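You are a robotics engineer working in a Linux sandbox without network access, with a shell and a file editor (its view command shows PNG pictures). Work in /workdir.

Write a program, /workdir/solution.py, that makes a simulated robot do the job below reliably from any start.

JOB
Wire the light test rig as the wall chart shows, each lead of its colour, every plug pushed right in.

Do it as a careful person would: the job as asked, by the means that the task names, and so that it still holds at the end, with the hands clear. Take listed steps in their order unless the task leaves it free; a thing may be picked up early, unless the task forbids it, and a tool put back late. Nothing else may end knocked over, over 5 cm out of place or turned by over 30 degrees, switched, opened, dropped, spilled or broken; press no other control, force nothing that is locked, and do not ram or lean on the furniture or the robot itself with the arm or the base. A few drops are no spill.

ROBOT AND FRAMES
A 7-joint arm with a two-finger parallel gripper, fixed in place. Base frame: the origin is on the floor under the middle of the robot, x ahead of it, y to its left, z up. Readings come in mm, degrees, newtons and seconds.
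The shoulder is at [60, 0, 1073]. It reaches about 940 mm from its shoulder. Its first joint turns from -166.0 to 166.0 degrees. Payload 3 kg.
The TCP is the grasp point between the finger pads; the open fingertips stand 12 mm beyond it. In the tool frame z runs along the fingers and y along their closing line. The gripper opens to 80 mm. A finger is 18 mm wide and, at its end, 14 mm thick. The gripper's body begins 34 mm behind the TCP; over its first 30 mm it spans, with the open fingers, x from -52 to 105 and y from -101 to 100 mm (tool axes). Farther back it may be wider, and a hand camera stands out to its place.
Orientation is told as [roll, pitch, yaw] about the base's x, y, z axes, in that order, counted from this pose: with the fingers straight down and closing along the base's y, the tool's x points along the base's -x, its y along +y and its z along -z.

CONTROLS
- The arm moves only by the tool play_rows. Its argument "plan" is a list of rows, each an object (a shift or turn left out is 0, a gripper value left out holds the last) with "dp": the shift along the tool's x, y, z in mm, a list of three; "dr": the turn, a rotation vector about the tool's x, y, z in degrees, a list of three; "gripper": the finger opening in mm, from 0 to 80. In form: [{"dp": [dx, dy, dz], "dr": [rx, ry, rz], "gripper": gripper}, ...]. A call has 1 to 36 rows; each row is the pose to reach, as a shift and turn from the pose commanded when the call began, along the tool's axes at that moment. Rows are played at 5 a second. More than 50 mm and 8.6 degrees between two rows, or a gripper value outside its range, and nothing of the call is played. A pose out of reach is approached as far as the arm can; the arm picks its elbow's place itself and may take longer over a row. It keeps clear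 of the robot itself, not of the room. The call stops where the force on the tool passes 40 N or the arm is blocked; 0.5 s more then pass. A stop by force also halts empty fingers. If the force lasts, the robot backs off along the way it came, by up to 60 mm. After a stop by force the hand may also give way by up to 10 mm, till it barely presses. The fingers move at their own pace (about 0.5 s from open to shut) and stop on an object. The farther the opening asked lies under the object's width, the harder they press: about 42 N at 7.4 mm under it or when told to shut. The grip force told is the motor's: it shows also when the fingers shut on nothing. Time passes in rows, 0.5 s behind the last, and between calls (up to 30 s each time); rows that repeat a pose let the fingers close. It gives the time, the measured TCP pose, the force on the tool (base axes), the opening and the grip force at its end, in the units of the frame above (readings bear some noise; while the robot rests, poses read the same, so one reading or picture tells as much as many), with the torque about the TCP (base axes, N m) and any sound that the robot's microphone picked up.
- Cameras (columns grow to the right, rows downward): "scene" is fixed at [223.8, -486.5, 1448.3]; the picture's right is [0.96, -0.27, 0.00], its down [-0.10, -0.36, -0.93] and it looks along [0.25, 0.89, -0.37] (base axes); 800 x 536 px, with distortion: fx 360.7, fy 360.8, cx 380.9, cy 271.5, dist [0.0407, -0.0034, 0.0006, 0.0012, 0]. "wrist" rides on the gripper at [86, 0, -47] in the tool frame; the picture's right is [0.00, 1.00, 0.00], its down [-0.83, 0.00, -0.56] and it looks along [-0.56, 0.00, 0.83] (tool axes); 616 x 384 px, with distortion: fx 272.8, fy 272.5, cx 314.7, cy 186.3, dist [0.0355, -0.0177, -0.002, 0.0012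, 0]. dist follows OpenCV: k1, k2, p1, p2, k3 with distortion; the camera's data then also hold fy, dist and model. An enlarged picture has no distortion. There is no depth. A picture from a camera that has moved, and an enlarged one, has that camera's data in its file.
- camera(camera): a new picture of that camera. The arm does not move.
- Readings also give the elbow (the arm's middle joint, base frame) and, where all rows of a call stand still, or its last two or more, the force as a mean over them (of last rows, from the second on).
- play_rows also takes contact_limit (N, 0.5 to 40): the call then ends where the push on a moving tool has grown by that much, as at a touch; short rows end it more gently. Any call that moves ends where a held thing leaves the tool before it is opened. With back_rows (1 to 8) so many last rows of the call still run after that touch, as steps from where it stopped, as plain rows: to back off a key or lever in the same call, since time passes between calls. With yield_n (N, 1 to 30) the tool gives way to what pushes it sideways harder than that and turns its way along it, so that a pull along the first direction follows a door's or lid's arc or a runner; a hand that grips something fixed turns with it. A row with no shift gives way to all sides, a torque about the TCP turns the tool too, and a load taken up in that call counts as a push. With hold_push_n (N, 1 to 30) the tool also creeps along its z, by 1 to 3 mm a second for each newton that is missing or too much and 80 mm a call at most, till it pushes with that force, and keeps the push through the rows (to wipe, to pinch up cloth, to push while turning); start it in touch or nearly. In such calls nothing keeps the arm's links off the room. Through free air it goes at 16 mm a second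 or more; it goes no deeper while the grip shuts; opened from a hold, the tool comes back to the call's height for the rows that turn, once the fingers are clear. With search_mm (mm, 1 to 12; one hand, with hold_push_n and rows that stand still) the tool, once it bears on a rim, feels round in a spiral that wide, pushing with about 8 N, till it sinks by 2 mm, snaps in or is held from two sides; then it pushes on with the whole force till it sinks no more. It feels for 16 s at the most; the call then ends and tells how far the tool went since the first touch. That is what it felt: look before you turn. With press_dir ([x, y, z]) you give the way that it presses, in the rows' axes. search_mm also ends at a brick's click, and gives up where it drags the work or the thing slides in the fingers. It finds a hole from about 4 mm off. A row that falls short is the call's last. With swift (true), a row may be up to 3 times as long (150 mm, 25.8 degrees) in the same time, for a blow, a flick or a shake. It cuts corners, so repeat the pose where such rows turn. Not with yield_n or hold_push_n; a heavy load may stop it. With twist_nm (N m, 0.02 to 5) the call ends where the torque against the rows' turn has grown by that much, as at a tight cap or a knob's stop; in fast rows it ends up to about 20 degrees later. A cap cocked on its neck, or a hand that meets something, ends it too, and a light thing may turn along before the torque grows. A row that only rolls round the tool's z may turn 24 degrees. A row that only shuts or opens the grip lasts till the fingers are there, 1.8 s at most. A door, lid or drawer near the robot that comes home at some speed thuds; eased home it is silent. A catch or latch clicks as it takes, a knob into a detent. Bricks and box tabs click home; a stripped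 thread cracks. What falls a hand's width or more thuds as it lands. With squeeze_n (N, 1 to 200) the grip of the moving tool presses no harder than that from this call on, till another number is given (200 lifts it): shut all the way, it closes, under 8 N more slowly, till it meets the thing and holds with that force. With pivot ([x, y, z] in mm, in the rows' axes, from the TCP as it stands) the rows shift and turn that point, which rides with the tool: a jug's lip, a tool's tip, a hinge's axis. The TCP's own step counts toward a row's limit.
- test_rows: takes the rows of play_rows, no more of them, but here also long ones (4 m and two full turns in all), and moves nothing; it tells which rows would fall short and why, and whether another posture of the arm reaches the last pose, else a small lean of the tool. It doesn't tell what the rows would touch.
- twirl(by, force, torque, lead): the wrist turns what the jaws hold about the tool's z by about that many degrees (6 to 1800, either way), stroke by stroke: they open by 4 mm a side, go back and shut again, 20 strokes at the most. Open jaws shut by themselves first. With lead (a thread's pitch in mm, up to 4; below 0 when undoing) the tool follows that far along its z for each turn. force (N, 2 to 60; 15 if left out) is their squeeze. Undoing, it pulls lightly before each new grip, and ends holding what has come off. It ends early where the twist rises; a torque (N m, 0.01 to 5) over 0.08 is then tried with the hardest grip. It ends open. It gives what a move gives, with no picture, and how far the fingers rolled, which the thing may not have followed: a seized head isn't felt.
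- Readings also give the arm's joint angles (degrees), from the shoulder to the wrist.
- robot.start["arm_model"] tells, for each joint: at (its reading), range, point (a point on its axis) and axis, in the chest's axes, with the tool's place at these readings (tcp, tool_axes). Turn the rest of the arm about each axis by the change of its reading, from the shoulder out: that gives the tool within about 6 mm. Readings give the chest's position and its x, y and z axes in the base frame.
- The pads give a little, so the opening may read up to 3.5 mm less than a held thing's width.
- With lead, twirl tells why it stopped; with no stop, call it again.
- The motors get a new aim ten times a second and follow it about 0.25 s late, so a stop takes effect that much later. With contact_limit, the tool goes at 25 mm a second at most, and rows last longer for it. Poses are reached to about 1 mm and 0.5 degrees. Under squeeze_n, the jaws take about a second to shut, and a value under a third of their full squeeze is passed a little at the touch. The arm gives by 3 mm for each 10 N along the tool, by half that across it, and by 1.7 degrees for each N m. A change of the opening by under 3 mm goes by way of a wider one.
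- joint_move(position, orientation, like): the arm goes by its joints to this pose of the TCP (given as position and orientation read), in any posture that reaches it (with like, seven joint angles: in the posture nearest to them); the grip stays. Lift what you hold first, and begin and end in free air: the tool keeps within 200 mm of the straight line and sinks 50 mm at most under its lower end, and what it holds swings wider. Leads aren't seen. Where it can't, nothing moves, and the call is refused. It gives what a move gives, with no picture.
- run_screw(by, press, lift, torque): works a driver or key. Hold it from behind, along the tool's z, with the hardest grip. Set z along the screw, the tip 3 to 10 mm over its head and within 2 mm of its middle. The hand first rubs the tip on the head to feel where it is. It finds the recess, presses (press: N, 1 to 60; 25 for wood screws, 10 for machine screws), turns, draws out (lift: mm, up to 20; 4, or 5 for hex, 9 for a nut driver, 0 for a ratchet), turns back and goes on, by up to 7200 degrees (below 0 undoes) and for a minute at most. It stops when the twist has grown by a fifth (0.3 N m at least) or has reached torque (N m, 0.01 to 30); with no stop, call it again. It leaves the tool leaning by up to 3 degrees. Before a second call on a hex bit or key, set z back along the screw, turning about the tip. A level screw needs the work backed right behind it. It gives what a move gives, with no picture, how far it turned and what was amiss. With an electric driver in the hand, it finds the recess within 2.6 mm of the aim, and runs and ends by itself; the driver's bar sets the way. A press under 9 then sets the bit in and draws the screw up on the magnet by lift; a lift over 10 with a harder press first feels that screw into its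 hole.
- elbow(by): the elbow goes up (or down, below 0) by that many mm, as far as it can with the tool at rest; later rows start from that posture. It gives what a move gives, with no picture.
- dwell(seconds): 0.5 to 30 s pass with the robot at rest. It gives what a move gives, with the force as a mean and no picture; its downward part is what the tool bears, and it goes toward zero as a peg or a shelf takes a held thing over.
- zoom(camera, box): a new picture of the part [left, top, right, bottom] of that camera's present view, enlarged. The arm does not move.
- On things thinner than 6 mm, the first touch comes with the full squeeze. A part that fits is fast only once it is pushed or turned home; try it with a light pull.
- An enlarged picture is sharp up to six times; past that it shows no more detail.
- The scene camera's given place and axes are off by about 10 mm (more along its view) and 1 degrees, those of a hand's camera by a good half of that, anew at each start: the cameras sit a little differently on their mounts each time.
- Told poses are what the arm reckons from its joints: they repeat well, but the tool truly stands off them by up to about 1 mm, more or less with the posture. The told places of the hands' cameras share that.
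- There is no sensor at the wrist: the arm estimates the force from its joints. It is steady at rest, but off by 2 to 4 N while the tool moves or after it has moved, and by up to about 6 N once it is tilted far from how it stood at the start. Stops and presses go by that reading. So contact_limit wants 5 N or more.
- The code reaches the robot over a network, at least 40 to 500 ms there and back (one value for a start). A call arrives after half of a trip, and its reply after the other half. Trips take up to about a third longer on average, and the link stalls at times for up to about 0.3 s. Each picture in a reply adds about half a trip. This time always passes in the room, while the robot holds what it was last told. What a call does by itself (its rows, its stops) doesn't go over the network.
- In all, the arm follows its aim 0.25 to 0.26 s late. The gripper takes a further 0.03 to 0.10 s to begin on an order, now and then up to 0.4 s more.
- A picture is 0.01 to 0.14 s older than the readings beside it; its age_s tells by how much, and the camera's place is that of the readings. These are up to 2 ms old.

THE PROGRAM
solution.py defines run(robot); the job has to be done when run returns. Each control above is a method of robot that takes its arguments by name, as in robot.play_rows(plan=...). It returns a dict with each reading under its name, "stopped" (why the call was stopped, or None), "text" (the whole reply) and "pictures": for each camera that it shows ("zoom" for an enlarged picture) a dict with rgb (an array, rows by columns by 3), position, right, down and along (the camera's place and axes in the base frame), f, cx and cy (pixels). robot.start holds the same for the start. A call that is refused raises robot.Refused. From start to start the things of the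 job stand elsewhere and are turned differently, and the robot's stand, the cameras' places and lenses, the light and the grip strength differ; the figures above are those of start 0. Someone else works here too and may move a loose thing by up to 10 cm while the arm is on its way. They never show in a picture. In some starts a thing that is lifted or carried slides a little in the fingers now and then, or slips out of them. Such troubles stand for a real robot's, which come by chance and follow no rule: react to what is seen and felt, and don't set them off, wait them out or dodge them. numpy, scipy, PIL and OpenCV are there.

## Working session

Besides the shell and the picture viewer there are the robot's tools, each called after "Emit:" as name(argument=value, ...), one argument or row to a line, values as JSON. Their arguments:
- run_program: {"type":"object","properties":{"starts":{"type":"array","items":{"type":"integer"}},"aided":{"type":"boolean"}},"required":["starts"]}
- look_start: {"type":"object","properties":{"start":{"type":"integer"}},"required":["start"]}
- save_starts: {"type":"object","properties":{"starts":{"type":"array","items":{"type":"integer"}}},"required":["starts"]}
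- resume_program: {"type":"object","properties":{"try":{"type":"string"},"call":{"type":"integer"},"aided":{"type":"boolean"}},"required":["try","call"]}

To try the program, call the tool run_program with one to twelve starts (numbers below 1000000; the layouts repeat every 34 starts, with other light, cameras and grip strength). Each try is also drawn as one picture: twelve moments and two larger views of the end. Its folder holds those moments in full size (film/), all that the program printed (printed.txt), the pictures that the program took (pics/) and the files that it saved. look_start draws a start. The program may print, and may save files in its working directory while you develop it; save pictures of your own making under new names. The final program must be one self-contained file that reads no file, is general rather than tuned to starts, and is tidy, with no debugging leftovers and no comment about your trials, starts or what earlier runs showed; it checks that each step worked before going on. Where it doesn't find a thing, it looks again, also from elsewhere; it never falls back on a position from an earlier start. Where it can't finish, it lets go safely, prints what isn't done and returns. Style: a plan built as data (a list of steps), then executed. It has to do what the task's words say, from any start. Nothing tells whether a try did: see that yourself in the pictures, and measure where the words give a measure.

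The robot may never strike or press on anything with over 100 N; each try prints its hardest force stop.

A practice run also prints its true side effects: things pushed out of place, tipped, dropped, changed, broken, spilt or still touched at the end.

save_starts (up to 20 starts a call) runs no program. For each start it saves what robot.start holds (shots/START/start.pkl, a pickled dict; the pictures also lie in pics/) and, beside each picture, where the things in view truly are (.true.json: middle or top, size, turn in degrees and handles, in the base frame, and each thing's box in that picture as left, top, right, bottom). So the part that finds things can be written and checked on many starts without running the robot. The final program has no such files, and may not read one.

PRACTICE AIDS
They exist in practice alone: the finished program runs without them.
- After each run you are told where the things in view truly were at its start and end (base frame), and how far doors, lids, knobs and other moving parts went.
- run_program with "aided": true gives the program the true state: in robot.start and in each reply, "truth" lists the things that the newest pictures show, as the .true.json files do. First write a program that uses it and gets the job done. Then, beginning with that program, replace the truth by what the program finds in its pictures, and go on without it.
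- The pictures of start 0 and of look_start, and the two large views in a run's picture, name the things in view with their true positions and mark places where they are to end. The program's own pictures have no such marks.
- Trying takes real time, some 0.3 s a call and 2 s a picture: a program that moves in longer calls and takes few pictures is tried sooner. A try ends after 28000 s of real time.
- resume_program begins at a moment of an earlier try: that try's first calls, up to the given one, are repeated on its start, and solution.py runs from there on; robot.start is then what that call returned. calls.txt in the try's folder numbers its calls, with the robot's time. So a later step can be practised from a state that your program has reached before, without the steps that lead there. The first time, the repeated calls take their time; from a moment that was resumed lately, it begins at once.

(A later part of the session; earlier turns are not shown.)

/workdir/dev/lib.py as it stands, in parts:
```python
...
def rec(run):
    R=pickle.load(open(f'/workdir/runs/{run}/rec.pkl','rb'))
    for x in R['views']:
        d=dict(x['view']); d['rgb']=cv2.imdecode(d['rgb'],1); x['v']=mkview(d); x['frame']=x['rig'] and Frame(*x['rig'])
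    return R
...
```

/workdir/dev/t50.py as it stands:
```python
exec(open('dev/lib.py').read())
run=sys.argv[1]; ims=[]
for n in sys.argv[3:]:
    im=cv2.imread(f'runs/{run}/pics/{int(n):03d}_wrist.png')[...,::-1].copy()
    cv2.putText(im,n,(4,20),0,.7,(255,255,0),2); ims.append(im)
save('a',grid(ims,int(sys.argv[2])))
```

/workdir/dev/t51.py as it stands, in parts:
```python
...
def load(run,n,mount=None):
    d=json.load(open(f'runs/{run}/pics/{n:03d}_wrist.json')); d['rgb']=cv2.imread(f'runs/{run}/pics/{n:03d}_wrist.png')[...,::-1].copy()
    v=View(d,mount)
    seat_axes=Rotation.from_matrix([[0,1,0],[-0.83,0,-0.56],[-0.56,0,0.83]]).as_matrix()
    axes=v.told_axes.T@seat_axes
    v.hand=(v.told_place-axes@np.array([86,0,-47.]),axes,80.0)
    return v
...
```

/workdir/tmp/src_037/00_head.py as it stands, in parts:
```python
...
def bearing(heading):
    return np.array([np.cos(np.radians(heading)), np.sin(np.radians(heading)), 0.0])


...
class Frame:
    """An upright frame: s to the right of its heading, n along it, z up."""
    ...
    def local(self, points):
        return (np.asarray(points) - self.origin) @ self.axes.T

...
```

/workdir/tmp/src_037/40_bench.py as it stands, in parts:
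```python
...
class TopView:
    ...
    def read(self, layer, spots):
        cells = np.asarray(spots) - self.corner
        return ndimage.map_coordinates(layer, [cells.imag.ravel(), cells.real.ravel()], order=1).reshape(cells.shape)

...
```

```bash
cd /workdir; cat src/50_grasp.py
```

```text
# ---------------------------------------------------------------- choosing grasps

FINGER_REACH, FINGER_WIDTH, FINGER_THICKNESS = 12.0, 18.0, 14.0
PLUGGING_LEAN = 16.0                  # keeps the hand off the bulbs and the camera off the bench
PLUGGING_ALONG = -6.0                 # the fingers hold the rear of the plug's body
WRIST_RANGE = (-108.0, 198.0)         # the hand's headings, counted from the arm's own direction
LOW, RAISED = 0.7, 4.7                # the fingertips' heights; raised ones pass over a cable
PLUG_WIDTHS, CABLE_WIDTHS = (11.0, 14.2), (0.8, 6.0)
HOVER, DRAG_COST = 130.0, 4.0


def lattice(low, high, pitch=14.0):
    return np.array(list(itertools.product(*(np.linspace(a, b, int((b - a) / pitch) + 2)
                                             for a, b in zip(low, high)))))


# The hand in tool axes: its body, the block on its front, the camera and the wrist.
HAND = np.vstack([lattice((-28, -101, -100), (28, 101, -34)), lattice((-52, -16, -77), (-29, 16, -43)),
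                  lattice((30, -18, -75), (105, 18, -43)), lattice((-50, -50, -270), (50, 50, -100), 40)])
FINGER = np.vstack([corners((-9, 0, -10), (9, FINGER_THICKNESS, FINGER_REACH)), corners((-10, 0, -34), (10, 26, -25))])

# What stands about, in the rig frame: the boxes, the knob, the bulbs, the wall and what adjoins the bench.
FIXTURES = [((-378, 0, 0), (315, WALL, 77)), ((-250, 20, 0), (-210, 60, 90)), ((72, 20, 0), (302, 60, 142)),
            ((-900, WALL, 0), (900, WALL + 200, 900)), ((BENCH_RIGHT + 6, -500, 0), (900, WALL, 100))]


@dataclass
class Grasp:
    """How the hand is put on a plug. Facing 1 has the camera over the cable, -1 over the tip.

    `along` is the place gripped, in the plug's own plane; behind its tail that is a piece of its cable,
    which runs the way `bend`.
    """
    plug: Plug
    facing: int
    lean: float
    along: complex
    aside: float = 0.0
    skew: float = 0.0
    lift: float = LOW
    gap: float = 6.0
    bend: complex = 1.0
    cost: float = 0.0

    @property
    def on_cable(self):
        return abs(self.along) > PLUG_LENGTH / 2

    @property
    def piece(self):
        """What comes between the fingers."""
        if not self.on_cable:
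            return self.plug
        return Plug(self.plug.colour, self.plug.spot + self.plug.way * self.along, self.plug.way * self.bend)

    @property
    def opening(self):
        skew, radius = np.radians(abs(self.skew)), 3.0 if self.on_cable else PLUG_RADIUS
        return 2 * radius / np.cos(skew) + FINGER_WIDTH * np.tan(skew) + 2 * (self.gap + abs(self.aside))

    @property
    def over_axis(self):
        lean = np.radians(abs(self.lean))
        return FINGER_REACH * np.cos(lean) + FINGER_WIDTH / 2 * np.sin(lean) + self.lift - PLUG_RADIUS

    @property
    def height(self):
        """The TCP's height over the bench. A plug that dips rests on the front edge of its body."""
        tipped = (PLUG_BODY / 2 - self.along.real) * np.sin(np.radians(self.plug.dip))
        return self.over_axis + tipped + (SOCKET_Z if self.plug.socket else PLUG_RADIUS)

    @property
    def way(self):
        return self.piece.way * self.facing * np.exp(1j * np.radians(self.skew))

    @property
    def spot(self):
        """Where the TCP goes. Skewed fingers push a plug ahead as they line it up, so they start farther forward."""
        along = self.along + self.over_axis * np.sin(np.radians(self.plug.dip)) \
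            + (0 if self.on_cable else abs(self.skew) / 10)
        return self.plug.spot + self.plug.way * along + 1j * self.way * self.aside

    def fits(self, width):
        """Whether shut fingers stand as far apart as this grasp should leave them."""
        least, most = CABLE_WIDTHS if self.on_cable else PLUG_WIDTHS
        return least < width < most

    def holding(self, plug):
        """The same hold once the fingers have lined the plug up, with the plug somewhere else."""
        return replace(self, plug=plug, aside=0.0, skew=0.0, gap=5.0)

    def likeness(self, other):
        """1 for much the same grasp, less for one near by."""
        apart = abs(self.plug.spot + self.plug.way * self.along - other.plug.spot - other.plug.way * other.along)
        return 1.0 if apart < 6 and self.lift == other.lift else 0.3 * (apart < 25)


def natural_swing(plug, goal, anchor):
    """The turn that points a plug at the boxes without ever pointing it back along its own lead."""
    direct = np.angle(1j / plug.way, deg=True)
    now, then = plug.spot - anchor, goal - anchor
    swing = np.angle(then / now, deg=True) + np.angle(1j / then, deg=True) - np.angle(plug.way / now, deg=True)
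    return float(direct if abs(direct) < 100 else swing)


class Planner:
    """Finds grasps and resting places that the wrist can reach and that leave the hand clear."""

    def __init__(self, arm, rig, survey, close_survey, misses):
        self.arm, self.rig, self.misses = arm, rig, misses
        self.survey, self.hanging = close_survey or survey, survey.hanging
        self.blocks = np.array(FIXTURES + [((plug.spot.real - 8, -42, 30), (plug.spot.real + 8, 0, 51))
                                           for plug in survey.inserted], float)

    def pose(self, grasp):
        """The hand's pose for a grasp, with the heading as the wrist would wind to it."""
        place = self.rig.at(grasp.spot, grasp.height)
        middle = self.arm.azimuth(place) + np.mean(WRIST_RANGE)
        return Pose(place, middle + wrap(self.rig.heading_of(grasp.way) - middle), grasp.lean - grasp.plug.dip)

    def clear(self, pose, opening):
        finger = FINGER + (0, opening / 2, 0)
        points = self.rig.local(pose.place + np.vstack([HAND, finger, finger * (1, -1, 1)]) @ pose.axes.T)[:, None]
        return np.maximum(self.blocks[:, 0] - points, points - self.blocks[:, 1]).max(-1).min() > 4

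    def reachable(self, pose, spare=0.0):
        winding = pose.heading - self.arm.azimuth(pose.place)
        return WRIST_RANGE[0] + spare <= winding <= WRIST_RANGE[1] - spare \
            and STRETCH_RANGE[0] < self.arm.stretch(pose) < STRETCH_RANGE[1]

    def feasible(self, grasp, spare=0.0):
        pose = self.pose(grasp)
        return self.reachable(pose.shifted(HOVER * UP), spare) and self.clear(pose, grasp.opening)

    def in_the_way(self, grasp):
        """A cost for the things that the fingers would land on or sweep up."""
        reach = grasp.opening / 2 + FINGER_THICKNESS + 1
        zone = grasp.spot + grasp.way * np.add.outer(np.arange(-12, 13, 1.5), 1j * np.arange(-reach, reach, 1.5))
        weights = (0.012 if grasp.lift >= RAISED else 0.32, 0.32, 1.0)
        return self.survey.foreign(grasp.piece, zone) @ weights + 0.15 * self.survey.read(self.hanging, zone).sum()

    def way_out(self, grasp):
        """The shift that draws a plug's tip from its socket, or from under a cable, before it is lifted."""
        back = -bearing(self.rig.heading_of(grasp.plug.way))
        if grasp.plug.socket:
            return 40 * back
        zone = np.add.outer(np.arange(12, 30.0), 1j * np.arange(-13, 14.0))
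        if grasp.on_cable or self.survey.foreign(grasp.plug, grasp.plug.spot + grasp.plug.way * zone).sum() < 10:
            return np.zeros(3)
        return back * next((far for far in (30, 20, 10) if self.clear(self.pose(grasp).shifted(far * back), 14)), 0)

    def best(self, grasps, extra):
        """The cheapest feasible one of some grasps, or None. Those like a grasp that has failed cost more."""
        def cost(grasp):
            odd = (abs(grasp.skew) + abs(grasp.aside)) / 30 + (6 - grasp.gap) / 20 + (grasp.lift - LOW) / 6
            return odd + self.in_the_way(grasp) + 5 * sum(map(grasp.likeness, self.misses)) + extra(grasp)

        rated = [replace(grasp, cost=cost(grasp)) for grasp in grasps if grasp.opening <= 80]
        return next((grasp for grasp in sorted(rated, key=lambda grasp: grasp.cost) if self.feasible(grasp)), None)

    def for_plugging(self, plug, swing, curl_cost):
        def extra(grasp):
            return curl_cost * (abs(self.rig.heading - self.pose(grasp).heading - swing) > 180)

        styles = itertools.product((0, -8, 8, -16, 16), (0, -10, 10, -20, 20), (LOW, RAISED), (6, 3))
        return self.best((Grasp(plug, 1, PLUGGING_LEAN, PLUGGING_ALONG, *style) for style in styles), extra)

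    def for_shifting(self, plug, swing):
        """A grasp to lay the plug somewhere handier; at need one that only drags it out by its cable."""
        def extra(grasp):
            if grasp.on_cable:
                return DRAG_COST + abs(grasp.along) / 80
            pose = self.pose(grasp)
            end = pose.heading + swing - self.arm.azimuth(pose.place)
            return abs(grasp.along) / 30 + max(WRIST_RANGE[0] - 75 - end, end - WRIST_RANGE[1] - 75, 0) / 20

        course, shown = self.survey.top_over(plug.spot).course(plug, 130)
        course = (course - plug.spot) / plug.way
        pieces = [(course[i], np.exp(1j * np.angle(course[i - 1] - course[i + 1])))
                  for i in range(3, len(course) - 3, 2) if shown[i] and abs(course[i]) > 36]
        grasps = [Grasp(plug, facing, 0.0, along, skew=skew, gap=4.0, bend=bend)
                  for facing, (along, bend), skew in itertools.product((1, -1), pieces, (0, -25, 25, -50, 50))]
        styles = itertools.product((0, -7, 7, 14), (0, -14, 14, -27, 27), (0, -15, 15, -30, 30), (LOW, RAISED))
        return self.best(grasps + [Grasp(plug, facing, 0.0, *style, gap=4.5) for style in styles for facing in (1, -1)],
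                         extra)

    def resting_spots(self, move, near):
        """Spots where a plug may be laid, each with a cost; best is free room near a given spot."""
        spots = np.add.outer(np.arange(BENCH_LEFT + 60, BENCH_RIGHT - 110, 15.0),
                             1j * np.arange(BENCH_FRONT + 60, -90, 15.0)).ravel()
        costs = np.maximum(40 - self.survey.read(self.survey.room, spots), 0) / 12 \
            + np.abs(spots - near) / 200 + np.abs(spots - move.goal.spot) / 400 \
            + np.maximum(-200 - spots.imag, 0) / 50 \
            + np.maximum(np.abs(spots - move.anchor) - CABLE_LENGTHS[move.plug.colour] + 100, 0) / 15 \
            + np.maximum(70 - np.abs(spots - move.anchor), 0) / 25
        return spots, costs

    def laid_for_plugging(self, move):
        """The hold in which to lay the held plug down, turned so far that it can be taken up for plugging."""
        grasp, hand = move.grasp, self.arm.pose
        swing = move.swing - (hand.heading - self.pose(grasp).heading) - grasp.skew
        spots, costs = self.resting_spots(move, grasp.plug.spot + self.rig.spot_of(hand.place) - grasp.spot)
        options = [(cost + abs(abs(left) - 45) / 120, spot, left) for cost, spot in zip(costs, spots)
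                   for left in np.arange(0, abs(swing) + 15, 15.0) * np.sign(swing)]
        for _, spot, left in sorted(options, key=lambda option: option[0]):
            laid = grasp.holding(Plug(grasp.plug.colour, spot, 1j * np.exp(-1j * np.radians(left))))
            if abs(self.pose(laid).heading - hand.heading - (swing - left)) < 90 and self.feasible(laid) \
                    and self.feasible(Grasp(laid.plug, 1, PLUGGING_LEAN, PLUGGING_ALONG), 20):
                return laid
        return grasp

    def dragged_out(self, move):
        """The hold in which to leave the held cable, drawn away from its plug and not turned."""
        grasp, plug = move.grasp, move.plug
        pull = (grasp.spot - plug.spot) / abs(grasp.spot - plug.spot)
        spots, costs = self.resting_spots(move, plug.spot)
        held = spots + grasp.spot - plug.spot
        costs += np.abs(spots - plug.spot - 70 * pull) / 40 + np.maximum(BENCH_FRONT + 25 - held.imag, 0) / 10 \
            + np.maximum(np.abs(held - move.anchor) + abs(grasp.along) - CABLE_LENGTHS[plug.colour] + 70, 0) / 10
        holds = (replace(grasp, plug=replace(plug, spot=spot)) for spot in spots[costs.argsort()])
        return next((hold for hold in holds if self.feasible(hold)
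                     and abs(self.pose(hold).heading - self.arm.pose.heading) < 90), grasp)
```

Emit:
run_program(
  starts=[340,343,345,351,362,364,365,366,368,370,372,373],
)

```text
start 340: the program ran to its end; ended at 814 s after 329 calls; force stops 0; side effects: none; picture: runs/037_start340/film.png
truly, at the start (base frame, mm): black test lead middle [169.0, 650.0, 743.0]; black barrel plug middle [76.0, 613.0, 747.0], turned 127.0 degrees; black barrel plug middle [107.0, 572.0, 747.0], turned 127.0 degrees; black test lead middle [231.0, 480.0, 743.0]; black barrel plug middle [165.0, 406.0, 747.0], turned 154.0 degrees; black barrel plug middle [211.0, 383.0, 747.0], turned 154.0 degrees; green test lead middle [515.0, 388.0, 743.0]; green barrel plug middle [455.0, 318.0, 747.0], turned 147.0 degrees; green barrel plug middle [499.0, 290.0, 747.0], turned 147.0 degrees; blue test lead middle [621.0, 272.0, 743.0]; blue barrel plug middle [555.0, 258.0, 747.0], turned 112.0 degrees; blue barrel plug middle [575.0, 210.0, 747.0], turned 112.0 degrees; red test lead middle [360.0, 502.0, 743.0]; red barrel plug middle [259.0, 439.0, 747.0], turned 165.0 degrees; red barrel plug middle [309.0, 426.0, 747.0], turned 165.0 degrees
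truly, at the end (base frame, mm): black test lead middle [175.0, 635.0, 762.0]; black barrel plug middle [269.0, 673.0, 782.0], turned -45.0 degrees; black barrel plug middle [209.0, 732.0, 782.0], turned -45.0 degrees; black test lead middle [294.0, 534.0, 771.0]; black barrel plug middle [357.0, 585.0, 782.0], turned -44.0 degrees; black barrel plug middle [306.0, 636.0, 782.0], turned 135.0 degrees; green test lead middle [442.0, 416.0, 759.0]; green barrel plug middle [582.0, 359.0, 782.0], turned -45.0 degrees; green barrel plug middle [387.0, 554.0, 783.0], turned -45.0 degrees; blue test lead middle [503.0, 390.0, 775.0]; blue barrel plug middle [419.0, 523.0, 782.0], turned -45.0 degrees; blue barrel plug middle [649.0, 292.0, 782.0], turned -44.0 degrees; red test lead middle [399.0, 430.0, 757.0]; red barrel plug middle [450.0, 491.0, 782.0], turned -44.0 degrees; red barrel plug middle [515.0, 427.0, 782.0], turned -45.0 degrees
The rig is wired as the chart shows.

start 343: the program ran to its end; ended at 681 s after 328 calls; force stops 0; side effects: none; picture: runs/037_start343/film.png
truly, at the start (base frame, mm): black test lead middle [168.0, 581.0, 743.0]; black barrel plug middle [82.0, 531.0, 747.0], turned 135.0 degrees; black barrel plug middle [119.0, 495.0, 747.0], turned 135.0 degrees; black test lead middle [380.0, 523.0, 743.0]; black barrel plug middle [295.0, 494.0, 747.0], turned 129.0 degrees; black barrel plug middle [328.0, 454.0, 747.0], turned 129.0 degrees; green test lead middle [464.0, 275.0, 743.0]; green barrel plug middle [358.0, 216.0, 747.0], turned 132.0 degrees; green barrel plug middle [393.0, 177.0, 747.0], turned 132.0 degrees; blue test lead middle [696.0, 130.0, 743.0]; blue barrel plug middle [584.0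, 89.0, 747.0], turned 120.0 degrees; blue barrel plug middle [610.0, 44.0, 747.0], turned 120.0 degrees; red test lead middle [480.0, 375.0, 744.0]; red barrel plug middle [367.0, 333.0, 747.0], turned 122.0 degrees; red barrel plug middle [395.0, 290.0, 747.0], turned 122.0 degrees
truly, at the end (base frame, mm): black test lead middle [245.0, 565.0, 762.0]; black barrel plug middle [340.0, 602.0, 782.0], turned -45.0 degrees; black barrel plug middle [280.0, 661.0, 782.0], turned -45.0 degrees; black test lead middle [356.0, 474.0, 784.0]; black barrel plug middle [376.0, 565.0, 782.0], turned -45.0 degrees; black barrel plug middle [427.0, 514.0, 783.0], turned 92.0 degrees; green test lead middle [493.0, 314.0, 755.0]; green barrel plug middle [653.0, 288.0, 782.0], turned -44.0 degrees; green barrel plug middle [458.0, 483.0, 782.0], turned -45.0 degrees; blue test lead middle [563.0, 281.0, 772.0]; blue barrel plug middle [489.0, 452.0, 782.0], turned -45.0 degrees; blue barrel plug middle [720.0, 221.0, 782.0], turned -45.0 degrees; red test lead middle [476.0, 350.0, 764.0]; red barrel plug middle [586.0, 356.0, 782.0], turned -45.0 degrees; red barrel plug middle [520.0, 421.0, 783.0], turned -46.0 degrees
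truly, parts that move: door lever turns from 0 (shut) to 40 (open) degrees: -0 at the start, -0 to -0 on the way, -0 at the end
The rig is wired as the chart shows.

start 345: the program ran to its end; ended at 700 s after 327 calls; force stops 0; side effects: none; picture: runs/037_start345/film.png
truly, at the start (base frame, mm): black test lead middle [256.0, 578.0, 743.0]; black barrel plug middle [158.0, 563.0, 747.0], turned 114.0 degrees; black barrel plug middle [179.0, 515.0, 747.0], turned 114.0 degrees; black test lead middle [388.0, 591.0, 743.0]; black barrel plug middle [323.0, 539.0, 747.0], turned 143.0 degrees; black barrel plug middle [364.0, 507.0, 747.0], turned 143.0 degrees; green test lead middle [544.0, 371.0, 746.0]; green barrel plug middle [446.0, 362.0, 747.0], turned 120.0 degrees; green barrel plug middle [472.0, 317.0, 747.0], turned 119.0 degrees; blue test lead middle [589.0, 281.0, 743.0]; blue barrel plug middle [498.0, 202.0, 747.0], turned 144.0 degrees; blue barrel plug middle [540.0, 171.0, 747.0], turned 144.0 degrees; red test lead middle [460.0, 486.0, 743.0]; red barrel plug middle [370.0, 420.0, 747.0], turned 159.0 degrees; red barrel plug middle [418.0, 402.0, 747.0], turned 159.0 degrees
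truly, at the end (base frame, mm): black test lead middle [248.0, 634.0, 762.0]; black barrel plug middle [340.0, 673.0, 782.0], turned -45.0 degrees; black barrel plug middle [280.0, 732.0, 782.0], turned -44.0 degrees; black test lead middle [349.0, 547.0, 771.0]; black barrel plug middle [427.0, 585.0, 782.0], turned -44.0 degrees; black barrel plug middle [376.0, 636.0, 782.0], turned -45.0 degrees; green test lead middle [494.0, 408.0, 754.0]; green barrel plug middle [653.0, 359.0, 782.0], turned -46.0 degrees; green barrel plug middle [458.0, 554.0, 782.0], turned -44.0 degrees; blue test lead middle [548.0, 358.0, 766.0]; blue barrel plug middle [489.0, 523.0, 782.0], turned -45.0 degrees; blue barrel plug middle [720.0, 292.0, 782.0], turned -45.0 degrees; red test lead middle [489.0, 469.0, 768.0]; red barrel plug middle [520.0, 492.0, 782.0], turned -46.0 degrees; red barrel plug middle [586.0, 427.0, 782.0], turned -45.0 degrees
truly, parts that move: door lever turns from 0 (shut) to 40 (open) degrees: -0 at the start, -0 to -0 on the way, -0 at the end
The rig is wired as the chart shows.

start 351: the program ran to its end; ended at 671 s after 327 calls; force stops 0; side effects: none; picture: runs/037_start351/film.png
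truly, at the start (base frame, mm): black test lead middle [267.0, 650.0, 744.0]; black barrel plug middle [180.0, 603.0, 747.0], turned 133.0 degrees; black barrel plug middle [215.0, 565.0, 747.0], turned 133.0 degrees; black test lead middle [235.0, 559.0, 743.0]; black barrel plug middle [159.0, 494.0, 747.0], turned 146.0 degrees; black barrel plug middle [202.0, 465.0, 747.0], turned 146.0 degrees; green test lead middle [451.0, 450.0, 744.0]; green barrel plug middle [406.0, 341.0, 747.0], turned 167.0 degrees; green barrel plug middle [447.0, 328.0, 747.0], turned 172.0 degrees; blue test lead middle [580.0, 307.0, 743.0]; blue barrel plug middle [530.0, 197.0, 747.0], turned 168.0 degrees; blue barrel plug middle [581.0, 186.0, 747.0], turned 168.0 degrees; red test lead middle [425.0, 416.0, 743.0]; red barrel plug middle [306.0, 409.0, 747.0], turned 111.0 degrees; red barrel plug middle [319.0, 357.0, 747.0], turned 104.0 degrees
truly, at the end (base frame, mm): black test lead middle [256.0, 659.0, 761.0]; black barrel plug middle [304.0, 708.0, 782.0], turned -45.0 degrees; black barrel plug middle [245.0, 767.0, 782.0], turned -46.0 degrees; black test lead middle [288.0, 614.0, 768.0]; black barrel plug middle [392.0, 620.0, 782.0], turned -45.0 degrees; black barrel plug middle [341.0, 671.0, 782.0], turned 135.0 degrees; green test lead middle [481.0, 455.0, 765.0]; green barrel plug middle [616.0, 394.0, 782.0], turned -47.0 degrees; green barrel plug middle [423.0, 589.0, 782.0], turned -45.0 degrees; blue test lead middle [529.0, 396.0, 762.0]; blue barrel plug middle [454.0, 558.0, 782.0], turned -44.0 degrees; blue barrel plug middle [685.0, 327.0, 782.0], turned -45.0 degrees; red test lead middle [476.0, 454.0, 757.0]; red barrel plug middle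 [550.0, 462.0, 782.0], turned -45.0 degrees; red barrel plug middle [485.0, 527.0, 782.0], turned -45.0 degrees
truly, parts that move: door lever turns from 0 (shut) to 40 (open) degrees: -0 at the start, -0 to -0 on the way, -0 at the end
The rig is wired as the chart shows.

start 362: the program ran to its end; ended at 773 s after 330 calls; force stops 0; side effects: none; picture: runs/037_start362/film.png
truly, at the start (base frame, mm): black test lead middle [181.0, 721.0, 744.0]; black barrel plug middle [85.0, 693.0, 747.0], turned 122.0 degrees; black barrel plug middle [114.0, 650.0, 747.0], turned 122.0 degrees; black test lead middle [235.0, 687.0, 744.0]; black barrel plug middle [163.0, 625.0, 747.0], turned 147.0 degrees; black barrel plug middle [200.0, 590.0, 747.0], turned 148.0 degrees; green test lead middle [465.0, 334.0, 743.0]; green barrel plug middle [349.0, 301.0, 747.0], turned 118.0 degrees; green barrel plug middle [373.0, 256.0, 747.0], turned 118.0 degrees; blue test lead middle [586.0, 283.0, 743.0]; blue barrel plug middle [469.0, 253.0, 747.0], turned 117.0 degrees; blue barrel plug middle [492.0, 207.0, 747.0], turned 117.0 degrees; red test lead middle [385.0, 567.0, 743.0]; red barrel plug middle [271.0, 539.0, 747.0], turned 142.0 degrees; red barrel plug middle [311.0, 508.0, 747.0], turned 142.0 degrees
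truly, at the end (base frame, mm): black test lead middle [221.0, 704.0, 765.0]; black barrel plug middle [269.0, 743.0, 782.0], turned 136.0 degrees; black barrel plug middle [209.0, 802.0, 783.0], turned 129.0 degrees; black test lead middle [279.0, 636.0, 767.0]; black barrel plug middle [356.0, 656.0, 782.0], turned -45.0 degrees; black barrel plug middle [306.0, 706.0, 782.0], turned 135.0 degrees; green test lead middle [433.0, 450.0, 761.0]; green barrel plug middle [582.0, 430.0, 782.0], turned -45.0 degrees; green barrel plug middle [388.0, 624.0, 783.0], turned 135.0 degrees; blue test lead middle [479.0, 422.0, 763.0]; blue barrel plug middle [419.0, 593.0, 782.0], turned -45.0 degrees; blue barrel plug middle [649.0, 363.0, 781.0], turned -44.0 degrees; red test lead middle [420.0, 487.0, 759.0]; red barrel plug middle [450.0, 562.0, 782.0], turned -45.0 degrees; red barrel plug middle [515.0, 497.0, 782.0], turned -45.0 degrees
truly, parts that move: door lever turns from 0 (shut) to 40 (open) degrees: -0 at the start, -0 to -0 on the way, -0 at the end
The rig is wired as the chart shows.

start 364: the program ran to its end; ended at 656 s after 306 calls; force stops 0; side effects: none; picture: runs/037_start364/film.png
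truly, at the start (base frame, mm): black test lead middle [354.0, 688.0, 743.0]; black barrel plug middle [316.0, 611.0, 747.0], turned 153.0 degrees; black barrel plug middle [362.0, 588.0, 747.0], turned 153.0 degrees; black test lead middle [404.0, 586.0, 743.0]; black barrel plug middle [337.0, 509.0, 747.0], turned 158.0 degrees; black barrel plug middle [385.0, 490.0, 747.0], turned 158.0 degrees; green test lead middle [633.0, 367.0, 743.0]; green barrel plug middle [541.0, 309.0, 747.0], turned 121.0 degrees; green barrel plug middle [568.0, 265.0, 747.0], turned 121.0 degrees; blue test lead middle [778.0, 192.0, 743.0]; blue barrel plug middle [673.0, 162.0, 747.0], turned 100.0 degrees; blue barrel plug middle [682.0, 111.0, 747.0], turned 100.0 degrees; red test lead middle [550.0, 494.0, 743.0]; red barrel plug middle [470.0, 477.0, 747.0], turned 109.0 degrees; red barrel plug middle [486.0, 428.0, 747.0], turned 109.0 degrees
truly, at the end (base frame, mm): black test lead middle [344.0, 648.0, 760.0]; black barrel plug middle [351.0, 732.0, 782.0], turned -45.0 degrees; black barrel plug middle [410.0, 672.0, 782.0], turned -45.0 degrees; black test lead middle [405.0, 546.0, 762.0]; black barrel plug middle [498.0, 585.0, 782.0], turned -45.0 degrees; black barrel plug middle [447.0, 636.0, 782.0], turned -45.0 degrees; green test lead middle [564.0, 385.0, 757.0]; green barrel plug middle [723.0, 359.0, 782.0], turned -45.0 degrees; green barrel plug middle [529.0, 554.0, 782.0], turned -45.0 degrees; blue test lead middle [634.0, 354.0, 767.0]; blue barrel plug middle [560.0, 523.0, 782.0], turned -45.0 degrees; blue barrel plug middle [791.0, 292.0, 782.0], turned -45.0 degrees; red test lead middle [568.0, 428.0, 766.0]; red barrel plug middle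 [656.0, 426.0, 783.0], turned -45.0 degrees; red barrel plug middle [591.0, 491.0, 782.0], turned -45.0 degrees
truly, parts that move: door lever turns from 0 (shut) to 40 (open) degrees: -0 at the start, -0 to -0 on the way, -0 at the end
The rig is wired as the chart shows.

start 365: the program ran to its end; ended at 872 s after 425 calls; force stops 0; side effects: none; picture: runs/037_start365/film.png
truly, at the start (base frame, mm): black test lead middle [166.0, 680.0, 744.0]; black barrel plug middle [69.0, 651.0, 747.0], turned 122.0 degrees; black barrel plug middle [100.0, 608.0, 747.0], turned 120.0 degrees; black test lead middle [255.0, 687.0, 743.0]; black barrel plug middle [184.0, 624.0, 747.0], turned 153.0 degrees; black barrel plug middle [219.0, 592.0, 747.0], turned 144.0 degrees; green test lead middle [483.0, 354.0, 743.0]; green barrel plug middle [377.0, 296.0, 747.0], turned 131.0 degrees; green barrel plug middle [411.0, 257.0, 747.0], turned 131.0 degrees; blue test lead middle [612.0, 381.0, 786.0]; blue barrel plug middle [523.0, 340.0, 747.0], turned 128.0 degrees; blue barrel plug middle [564.0, 299.0, 747.0], turned 134.0 degrees; red test lead middle [400.0, 479.0, 743.0]; red barrel plug middle [288.0, 433.0, 747.0], turned 125.0 degrees; red barrel plug middle [317.0, 390.0, 747.0], turned 125.0 degrees; blue t-shirt middle [685.0, 96.0, 788.0], its own corners (two of the hem, then the upper outer ends) [[613.0, 157.0, 748.0], [706.0, 102.0, 746.0], [537.0, 61.0, 756.0], [679.0, 187.0, 745.0]], the middle of its top edge [741.0, -5.0, 748.0], 12% lying open
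truly, at the end (base frame, mm): black test lead middle [201.0, 696.0, 763.0]; black barrel plug middle [269.0, 743.0, 782.0], turned -44.0 degrees; black barrel plug middle [209.0, 803.0, 782.0], turned 135.0 degrees; black test lead middle [279.0, 658.0, 767.0]; black barrel plug middle [357.0, 656.0, 782.0], turned -45.0 degrees; black barrel plug middle [306.0, 707.0, 782.0], turned 134.0 degrees; green test lead middle [427.0, 454.0, 759.0]; green barrel plug middle [582.0, 430.0, 783.0], turned -44.0 degrees; green barrel plug middle [388.0, 624.0, 782.0], turned -44.0 degrees; blue test lead middle [471.0, 417.0, 781.0]; blue barrel plug middle [419.0, 593.0, 783.0], turned 160.0 degrees; blue barrel plug middle [649.0, 363.0, 782.0], turned 133.0 degrees; red test lead middle [426.0, 453.0, 769.0]; red barrel plug middle [515.0, 497.0, 782.0], turned -45.0 degrees; red barrel plug middle [450.0, 562.0, 782.0], turned 136.0 degrees; blue t-shirt middle [685.0, 96.0, 788.0], its own corners (two of the hem, then the upper outer ends) [[613.0, 157.0, 748.0], [706.0, 102.0, 746.0], [537.0, 61.0, 756.0], [679.0, 187.0, 745.0]], the middle of its top edge [741.0, -5.0, 748.0], 12% lying open
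The rig is wired as the chart shows.

start 366: the program ran to its end; ended at 791 s after 360 calls; force stops 0; side effects: none; picture: runs/037_start366/film.png
truly, at the start (base frame, mm): black test lead middle [188.0, 641.0, 743.0]; black barrel plug middle [102.0, 590.0, 747.0], turned 136.0 degrees; black barrel plug middle [139.0, 554.0, 747.0], turned 136.0 degrees; black test lead middle [415.0, 608.0, 743.0]; black barrel plug middle [315.0, 619.0, 747.0], turned 99.0 degrees; black barrel plug middle [325.0, 568.0, 747.0], turned 99.0 degrees; green test lead middle [613.0, 429.0, 743.0]; green barrel plug middle [550.0, 365.0, 747.0], turned 171.0 degrees; green barrel plug middle [601.0, 357.0, 747.0], turned 171.0 degrees; blue test lead middle [656.0, 243.0, 743.0]; blue barrel plug middle [588.0, 143.0, 747.0], turned 158.0 degrees; blue barrel plug middle [636.0, 124.0, 747.0], turned 158.0 degrees; red test lead middle [476.0, 537.0, 743.0]; red barrel plug middle [373.0, 485.0, 747.0], turned 169.0 degrees; red barrel plug middle [424.0, 475.0, 747.0], turned 169.0 degrees
truly, at the end (base frame, mm): black test lead middle [281.0, 671.0, 762.0]; black barrel plug middle [375.0, 708.0, 782.0], turned -45.0 degrees; black barrel plug middle [316.0, 767.0, 782.0], turned -45.0 degrees; black test lead middle [376.0, 576.0, 762.0]; black barrel plug middle [463.0, 620.0, 782.0], turned -45.0 degrees; black barrel plug middle [412.0, 671.0, 782.0], turned -45.0 degrees; green test lead middle [548.0, 447.0, 761.0]; green barrel plug middle [688.0, 395.0, 782.0], turned -45.0 degrees; green barrel plug middle [494.0, 588.0, 782.0], turned -42.0 degrees; blue test lead middle [590.0, 386.0, 759.0]; blue barrel plug middle [524.0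, 558.0, 782.0], turned -46.0 degrees; blue barrel plug middle [755.0, 328.0, 782.0], turned -45.0 degrees; red test lead middle [525.0, 512.0, 769.0]; red barrel plug middle [556.0, 527.0, 782.0], turned -46.0 degrees; red barrel plug middle [621.0, 462.0, 782.0], turned -45.0 degrees
The rig is wired as the chart shows.

start 368: the program ran to its end; ended at 752 s after 352 calls; force stops 0; side effects: none; picture: runs/037_start368/film.png
truly, at the start (base frame, mm): black test lead middle [170.0, 621.0, 743.0]; black barrel plug middle [123.0, 534.0, 747.0], turned 167.0 degrees; black barrel plug middle [173.0, 522.0, 747.0], turned 167.0 degrees; black test lead middle [333.0, 551.0, 743.0]; black barrel plug middle [268.0, 478.0, 747.0], turned 158.0 degrees; black barrel plug middle [316.0, 459.0, 747.0], turned 158.0 degrees; green test lead middle [528.0, 346.0, 743.0]; green barrel plug middle [445.0, 269.0, 747.0], turned 167.0 degrees; green barrel plug middle [495.0, 257.0, 747.0], turned 167.0 degrees; blue test lead middle [651.0, 234.0, 743.0]; blue barrel plug middle [601.0, 147.0, 747.0], turned 145.0 degrees; blue barrel plug middle [644.0, 118.0, 747.0], turned 145.0 degrees; red test lead middle [426.0, 429.0, 743.0]; red barrel plug middle [334.0, 366.0, 747.0], turned 125.0 degrees; red barrel plug middle [364.0, 324.0, 747.0], turned 125.0 degrees
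truly, at the end (base frame, mm): black test lead middle [214.0, 598.0, 761.0]; black barrel plug middle [304.0, 637.0, 781.0], turned -45.0 degrees; black barrel plug middle [245.0, 697.0, 782.0], turned -45.0 degrees; black test lead middle [304.0, 511.0, 761.0]; black barrel plug middle [392.0, 549.0, 783.0], turned -44.0 degrees; black barrel plug middle [341.0, 600.0, 781.0], turned -45.0 degrees; green test lead middle [455.0, 366.0, 774.0]; green barrel plug middle [423.0, 518.0, 782.0], turned -45.0 degrees; green barrel plug middle [617.0, 324.0, 782.0], turned -45.0 degrees; blue test lead middle [529.0, 323.0, 765.0]; blue barrel plug middle [454.0, 487.0, 782.0], turned -45.0 degrees; blue barrel plug middle [685.0, 257.0, 782.0], turned -45.0 degrees; red test lead middle [493.0, 318.0, 778.0]; red barrel plug middle [550.0, 391.0, 783.0], turned -45.0 degrees; red barrel plug middle [484.0, 455.0, 783.0], turned 136.0 degrees
The rig is wired as the chart shows.

start 370: the program ran to its end; ended at 725 s after 304 calls; force stops 0; side effects: none; picture: runs/037_start370/film.png
truly, at the start (base frame, mm): black test lead middle [281.0, 668.0, 743.0]; black barrel plug middle [206.0, 615.0, 747.0], turned 131.0 degrees; black barrel plug middle [240.0, 576.0, 747.0], turned 131.0 degrees; black test lead middle [264.0, 530.0, 743.0]; black barrel plug middle [204.0, 451.0, 747.0], turned 158.0 degrees; black barrel plug middle [252.0, 432.0, 747.0], turned 158.0 degrees; green test lead middle [595.0, 266.0, 743.0]; green barrel plug middle [479.0, 276.0, 747.0], turned 97.0 degrees; green barrel plug middle [478.0, 223.0, 747.0], turned 102.0 degrees; blue test lead middle [619.0, 236.0, 743.0]; blue barrel plug middle [549.0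, 139.0, 747.0], turned 157.0 degrees; blue barrel plug middle [593.0, 117.0, 747.0], turned 154.0 degrees; red test lead middle [507.0, 419.0, 743.0]; red barrel plug middle [386.0, 420.0, 747.0], turned 103.0 degrees; red barrel plug middle [398.0, 369.0, 747.0], turned 102.0 degrees
truly, at the end (base frame, mm): black test lead middle [258.0, 628.0, 764.0]; black barrel plug middle [340.0, 673.0, 782.0], turned -45.0 degrees; black barrel plug middle [280.0, 732.0, 783.0], turned -45.0 degrees; black test lead middle [340.0, 542.0, 762.0]; black barrel plug middle [427.0, 585.0, 782.0], turned -45.0 degrees; black barrel plug middle [376.0, 636.0, 782.0], turned -45.0 degrees; green test lead middle [533.0, 406.0, 784.0]; green barrel plug middle [653.0, 359.0, 782.0], turned 135.0 degrees; green barrel plug middle [458.0, 554.0, 782.0], turned -45.0 degrees; blue test lead middle [560.0, 365.0, 773.0]; blue barrel plug middle [720.0, 292.0, 782.0], turned -46.0 degrees; blue barrel plug middle [490.0, 523.0, 782.0], turned -44.0 degrees; red test lead middle [508.0, 355.0, 763.0]; red barrel plug middle [586.0, 426.0, 782.0], turned -45.0 degrees; red barrel plug middle [520.0, 491.0, 782.0], turned 135.0 degrees
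The rig is wired as the chart shows.

start 372: the program ran to its end; ended at 670 s after 342 calls; force stops 0; side effects: none; picture: runs/037_start372/film.png
truly, at the start (base frame, mm): black test lead middle [250.0, 600.0, 743.0]; black barrel plug middle [151.0, 598.0, 747.0], turned 107.0 degrees; black barrel plug middle [166.0, 548.0, 747.0], turned 107.0 degrees; black test lead middle [360.0, 592.0, 743.0]; black barrel plug middle [276.0, 537.0, 747.0], turned 150.0 degrees; black barrel plug middle [321.0, 512.0, 747.0], turned 150.0 degrees; green test lead middle [589.0, 426.0, 775.0]; green barrel plug middle [508.0, 355.0, 747.0], turned 146.0 degrees; green barrel plug middle [551.0, 325.0, 747.0], turned 146.0 degrees; blue test lead middle [668.0, 294.0, 743.0]; blue barrel plug middle [583.0, 236.0, 747.0], turned 161.0 degrees; blue barrel plug middle [632.0, 220.0, 747.0], turned 161.0 degrees; red test lead middle [424.0, 376.0, 743.0]; red barrel plug middle [305.0, 361.0, 747.0], turned 110.0 degrees; red barrel plug middle [322.0, 312.0, 747.0], turned 109.0 degrees
truly, at the end (base frame, mm): black test lead middle [252.0, 631.0, 766.0]; black barrel plug middle [340.0, 673.0, 782.0], turned -45.0 degrees; black barrel plug middle [280.0, 732.0, 782.0], turned 133.0 degrees; black test lead middle [330.0, 558.0, 762.0]; black barrel plug middle [427.0, 585.0, 782.0], turned -45.0 degrees; black barrel plug middle [376.0, 636.0, 782.0], turned -45.0 degrees; green test lead middle [500.0, 395.0, 764.0]; green barrel plug middle [653.0, 359.0, 783.0], turned -47.0 degrees; green barrel plug middle [458.0, 554.0, 782.0], turned 135.0 degrees; blue test lead middle [561.0, 358.0, 766.0]; blue barrel plug middle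 [720.0, 292.0, 782.0], turned -45.0 degrees; blue barrel plug middle [489.0, 522.0, 783.0], turned -51.0 degrees; red test lead middle [475.0, 398.0, 769.0]; red barrel plug middle [586.0, 427.0, 782.0], turned -45.0 degrees; red barrel plug middle [521.0, 492.0, 782.0], turned -45.0 degrees
truly, parts that move: door lever turns from 0 (shut) to 40 (open) degrees: -0 at the start, -0 to -0 on the way, -0 at the end
The rig is wired as the chart shows.

start 373: the program ran to its end; ended at 620 s after 296 calls; force stops 0; side effects: none; picture: runs/037_start373/film.png
truly, at the start (base frame, mm): black test lead middle [732.0, 369.0, 743.0]; black barrel plug middle [648.0, 379.0, 747.0], turned 85.0 degrees; black barrel plug middle [643.0, 328.0, 747.0], turned 85.0 degrees; black test lead middle [666.0, 301.0, 743.0]; black barrel plug middle [563.0, 311.0, 747.0], turned 125.0 degrees; black barrel plug middle [592.0, 269.0, 747.0], turned 125.0 degrees; green test lead middle [719.0, -42.0, 743.0]; green barrel plug middle [619.0, -28.0, 747.0], turned 80.0 degrees; green barrel plug middle [610.0, -78.0, 747.0], turned 80.0 degrees; blue test lead middle [704.0, -165.0, 743.0]; blue barrel plug middle [586.0, -126.0, 747.0], turned 98.0 degrees; blue barrel plug middle [594.0, -177.0, 747.0], turned 98.0 degrees; red test lead middle [731.0, 113.0, 743.0]; red barrel plug middle [641.0, 152.0, 747.0], turned 86.0 degrees; red barrel plug middle [638.0, 100.0, 747.0], turned 86.0 degrees
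truly, at the end (base frame, mm): black test lead middle [681.0, 355.0, 766.0]; black barrel plug middle [766.0, 335.0, 782.0], turned -90.0 degrees; black barrel plug middle [766.0, 419.0, 782.0], turned -90.0 degrees; black test lead middle [684.0, 248.0, 763.0]; black barrel plug middle [766.0, 284.0, 782.0], turned -90.0 degrees; black barrel plug middle [766.0, 211.0, 782.0], turned -90.0 degrees; green test lead middle [709.0, 29.0, 757.0]; green barrel plug middle [766.0, -108.0, 782.0], turned -90.0 degrees; green barrel plug middle [766.0, 167.0, 781.0], turned -90.0 degrees; blue test lead middle [685.0, -37.0, 757.0]; blue barrel plug middle [766.0, -203.0, 782.0], turned -90.0 degrees; blue barrel plug middle [765.0, 124.0, 783.0], turned -91.0 degrees; red test lead middle [710.0, 68.0, 758.0]; red barrel plug middle [766.0, -13.0, 782.0], turned -90.0 degrees; red barrel plug middle [766.0, 80.0, 782.0], turned -90.0 degrees
truly, parts that move: door lever turns from 0 (shut) to 40 (open) degrees: -0 at the start, -0 to -0 on the way, -0 at the end
The rig is wired as the chart shows.
```

```bash
cd /workdir; cat dev/t30.py; cat dev/t29.py; ls -d runs/*/ | sed 's/_start.*//' | sort | uniq -c | tail -22; ls runs/*/rec.pkl | sed 's/_start.*//' | sort | uniq -c | tail -14; ls runs/037_start368/pics | grep png | tail -5; ls runs/037_start368/film
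```

```text
exec(open('/workdir/dev/lib.py').read())
col={'supply OUT':'black','dimmer IN':'black','dimmer OUT':'black','splitter IN':'black','splitter A':'green','splitter B':'blue','splitter C':'red','red IN':'red','green IN':'green','blue IN':'blue'}
# true seating depth in all surveys, against the rig's fitted front
for f in sorted(sum((glob.glob(f'runs/{a}_start*/rec.pkl') for a in sys.argv[1:]),[])):
    run=f.split('/')[1]; R=pickle.load(open(f,'rb')); S=[i for i,x in enumerate(R['views']) if x['stack'][-1:]==['look_over_bench']]
    hist={}
    for i in S:
        x=R['views'][i]; rig=Frame(*x['rig'])
        for t in x['truth'] or []:
            if 'plug' in t['name']:
                s,n,z=rig.local(t['centre'])
                for k,v in x['sockets'].items():
                    if abs(s-v)<5 and n>-30 and 36<z<48: hist.setdefault(k,[]).append((i,n))
    out=[]
    for k,h in hist.items():
        n=np.array([a[1] for a in h])
        if n.max()-n.min()>1.6: out.append(f"{k}: first {n[0]:.1f} min {n.min():.1f} last {n[-1]:.1f}")
    last=np.array([h[-1][1] for h in hist.values()])
    print(run,len(last),'last n %.1f..%.1f'%(last.min(),last.max()),out)
import re,glob,sys
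# unusual insertions, dips and sounds
for f in sorted(sum((glob.glob(f'/workdir/runs/{a}_start*/log.txt') for a in sys.argv[1:]),[])):
    out=[]
    for l in open(f):
        m=re.search(r'DIP (-?\d+) true \[\((\d+)',l)
        if m and (int(m[1])>4 or abs(90-int(m[2]))>4): out.append(f"d{m[1]}/{90-int(m[2])}")
        m=re.search(r'HELD v\d+ \[\(\((-?\d+), (\d+)\), \[(.*?)\]',l)
        if m and abs(90-int(m[2]))>4: out.append(f"t{90-int(m[2])}")
        if 'hold_push_n' in l and 'TEXT' not in l and 'snap' not in l: out.append('no'+re.search(r'#\d+',l)[0])
        m=re.search(r"(#\d+) t\d+ (\S+) .*'heard': '([^']*)'",l)
        if m and (m[3]!='snap' or 'hold_push' not in l): out.append(f"{m[3]}{m[1]}({m[2]})")
        if l.startswith('TROUBLE') and 'in wire' not in l: out.append('!'+l[11:].strip()[:40])
    print(f.split('/')[3],' '.join(out)[:420])
      8 runs/015
     12 runs/017
     12 runs/018
      1 runs/019
      1 runs/020
      1 runs/021
      1 runs/022
      1 runs/023
      1 runs/024
      1 runs/025
      1 runs/026
     12 runs/027
     12 runs/028
      1 runs/029
      1 runs/030
      1 runs/031
     12 runs/032
      1 runs/033
     12 runs/034
      1 runs/035
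     12 runs/036
     12 runs/037
      2 runs/008
      4 runs/009
     10 runs/010
     12 runs/012
      4 runs/013
     12 runs/014
      8 runs/015
     12 runs/018
     12 runs/027
     12 runs/028
      1 runs/033
      1 runs/035
     12 runs/036
375_wrist.png
378_wrist.png
393_wrist.png
395_wrist.png
398_wrist.png
00_0s.png
01_27s.png
02_60s.png
03_102s.png
04_137s.png
05_178s.png
06_233s.png
07_290s.png
08_360s.png
09_501s.png
10_622s.png
11_752s.png
```

View /workdir/runs/037_start368/film.png

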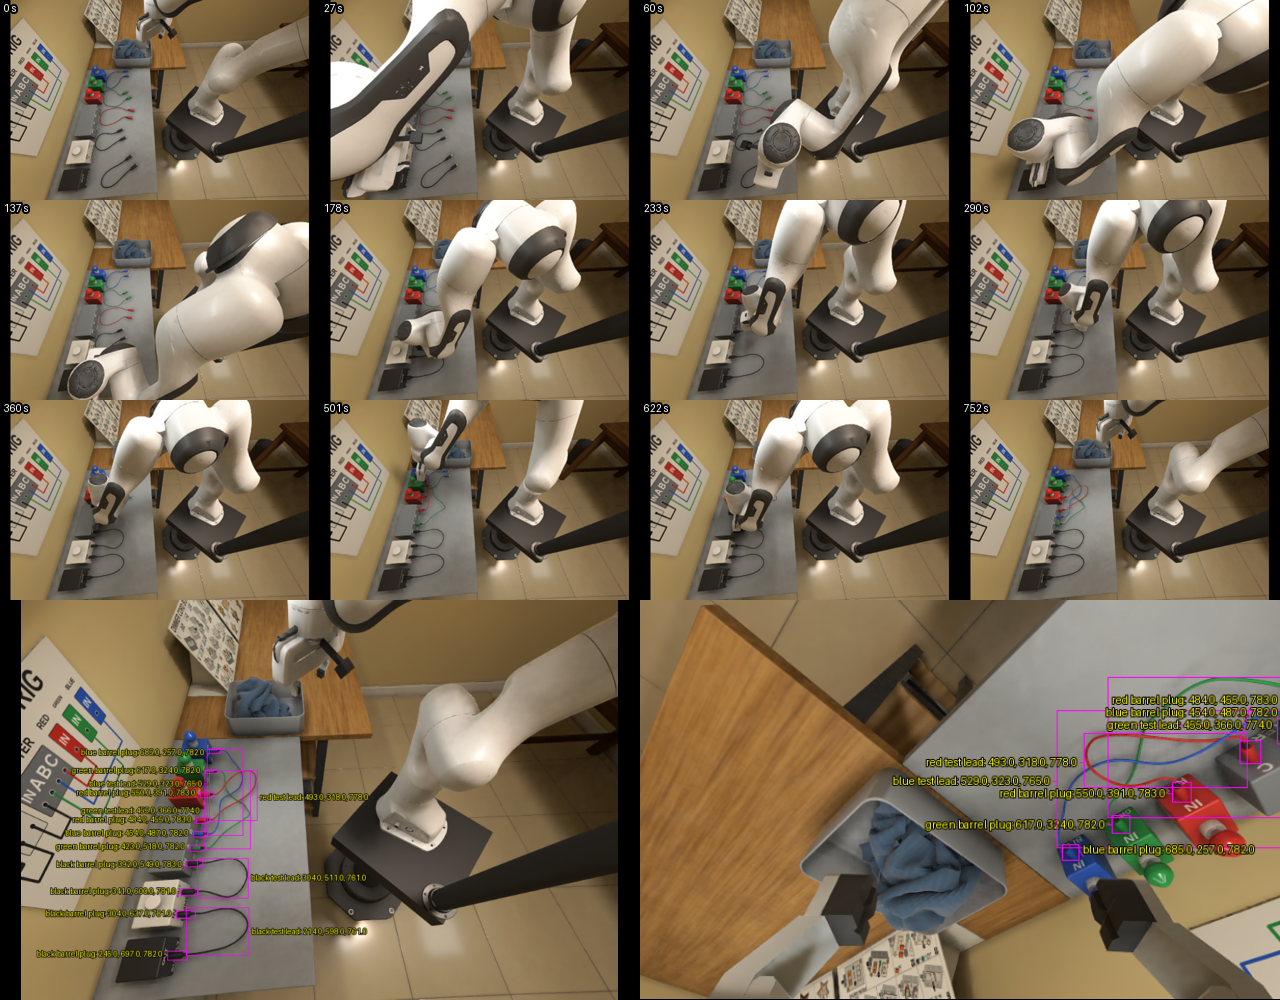

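```bash
cd /workdir; cat > dev/t60.py <<'P'
exec(open('/workdir/dev/lib.py').read())
# history of true centres of seated plugs
allh=[]
for f in sorted(sum((glob.glob(f'runs/{a}_start*/rec.pkl') for a in sys.argv[1:]),[])):
    run=f.split('/')[1]; R=pickle.load(open(f,'rb'))
    hist={}
    x=R['views'][-1]; rig=Frame(*x['rig']); sockets=x['sockets']
    h=round(rig.heading/45)*45
    for i,x in enumerate(R['views']):
        for t in x['truth'] or []:
            if 'plug' in t['name']:
                s,n,z=rig.local(t['centre'])
                for k,v in sockets.items():
                    if abs(s-v)<5 and n>-30 and 36<z<48: hist.setdefault(k,[]).append((i,float(np.dot(t['centre'],bearing(h))),t['centre'][2],t.get('tilt')))
    if not hist: continue
    ref=np.median([a[1] for hh in hist.values() for a in hh])
    print(run, 'ref %.1f'%ref)
    for k,hh in hist.items():
        d=np.array([a[1] for a in hh])-ref
        allh.append(d)
        if d.min()<-1 or d.max()>1: print('   ',k,' '.join('%.1f'%v for v in d[::max(1,len(d)//24)]),'| last',hh[-1][2:])
d=np.concatenate(allh); print(np.unique(d.round(1),return_counts=True))
print(np.unique(np.round([a[-1] for a in allh],1),return_counts=True))
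P
python3 dev/t60.py 027 028 036 018 | cut -c1-220 | grep -v "^0.*ref" | tail -40; python3 dev/t50.py 037_start368 1 395 && echo ok
```

```text
    splitter A -0.7 -0.7 -0.7 -0.7 -0.7 -0.7 -0.7 -0.7 -0.7 -0.7 -0.7 -1.4 -1.4 -1.4 -1.4 | last (782.0, 90)
    blue IN -14.8 -0.7 -0.7 -0.7 -0.7 0.0 0.0 0.0 0.0 0.0 0.0 0.0 0.0 0.0 | last (782.0, 90)
    dimmer IN -14.8 -0.7 -0.7 -0.7 -0.7 -0.7 -0.7 -0.7 -0.7 -0.7 -0.7 -0.7 -0.7 -0.7 -0.7 -0.7 -0.7 -0.7 -0.7 -0.7 -0.7 -0.7 -0.7 -0.7 -0.7 -0.7 -0.7 -0.7 -0.7 -0.7 -0.7 -0.7 -0.7 -0.7 | last (783.0, 86)
(array([-14.8,  -1.4,  -1. ,  -0.7,   0. ,   0.7]), array([    2,     4,   152,  1608, 11831,  2524]))
(array([-1.4, -1. , -0.7,  0. ,  0.7]), array([  1,   3,  50, 347,  69]))
ok
```

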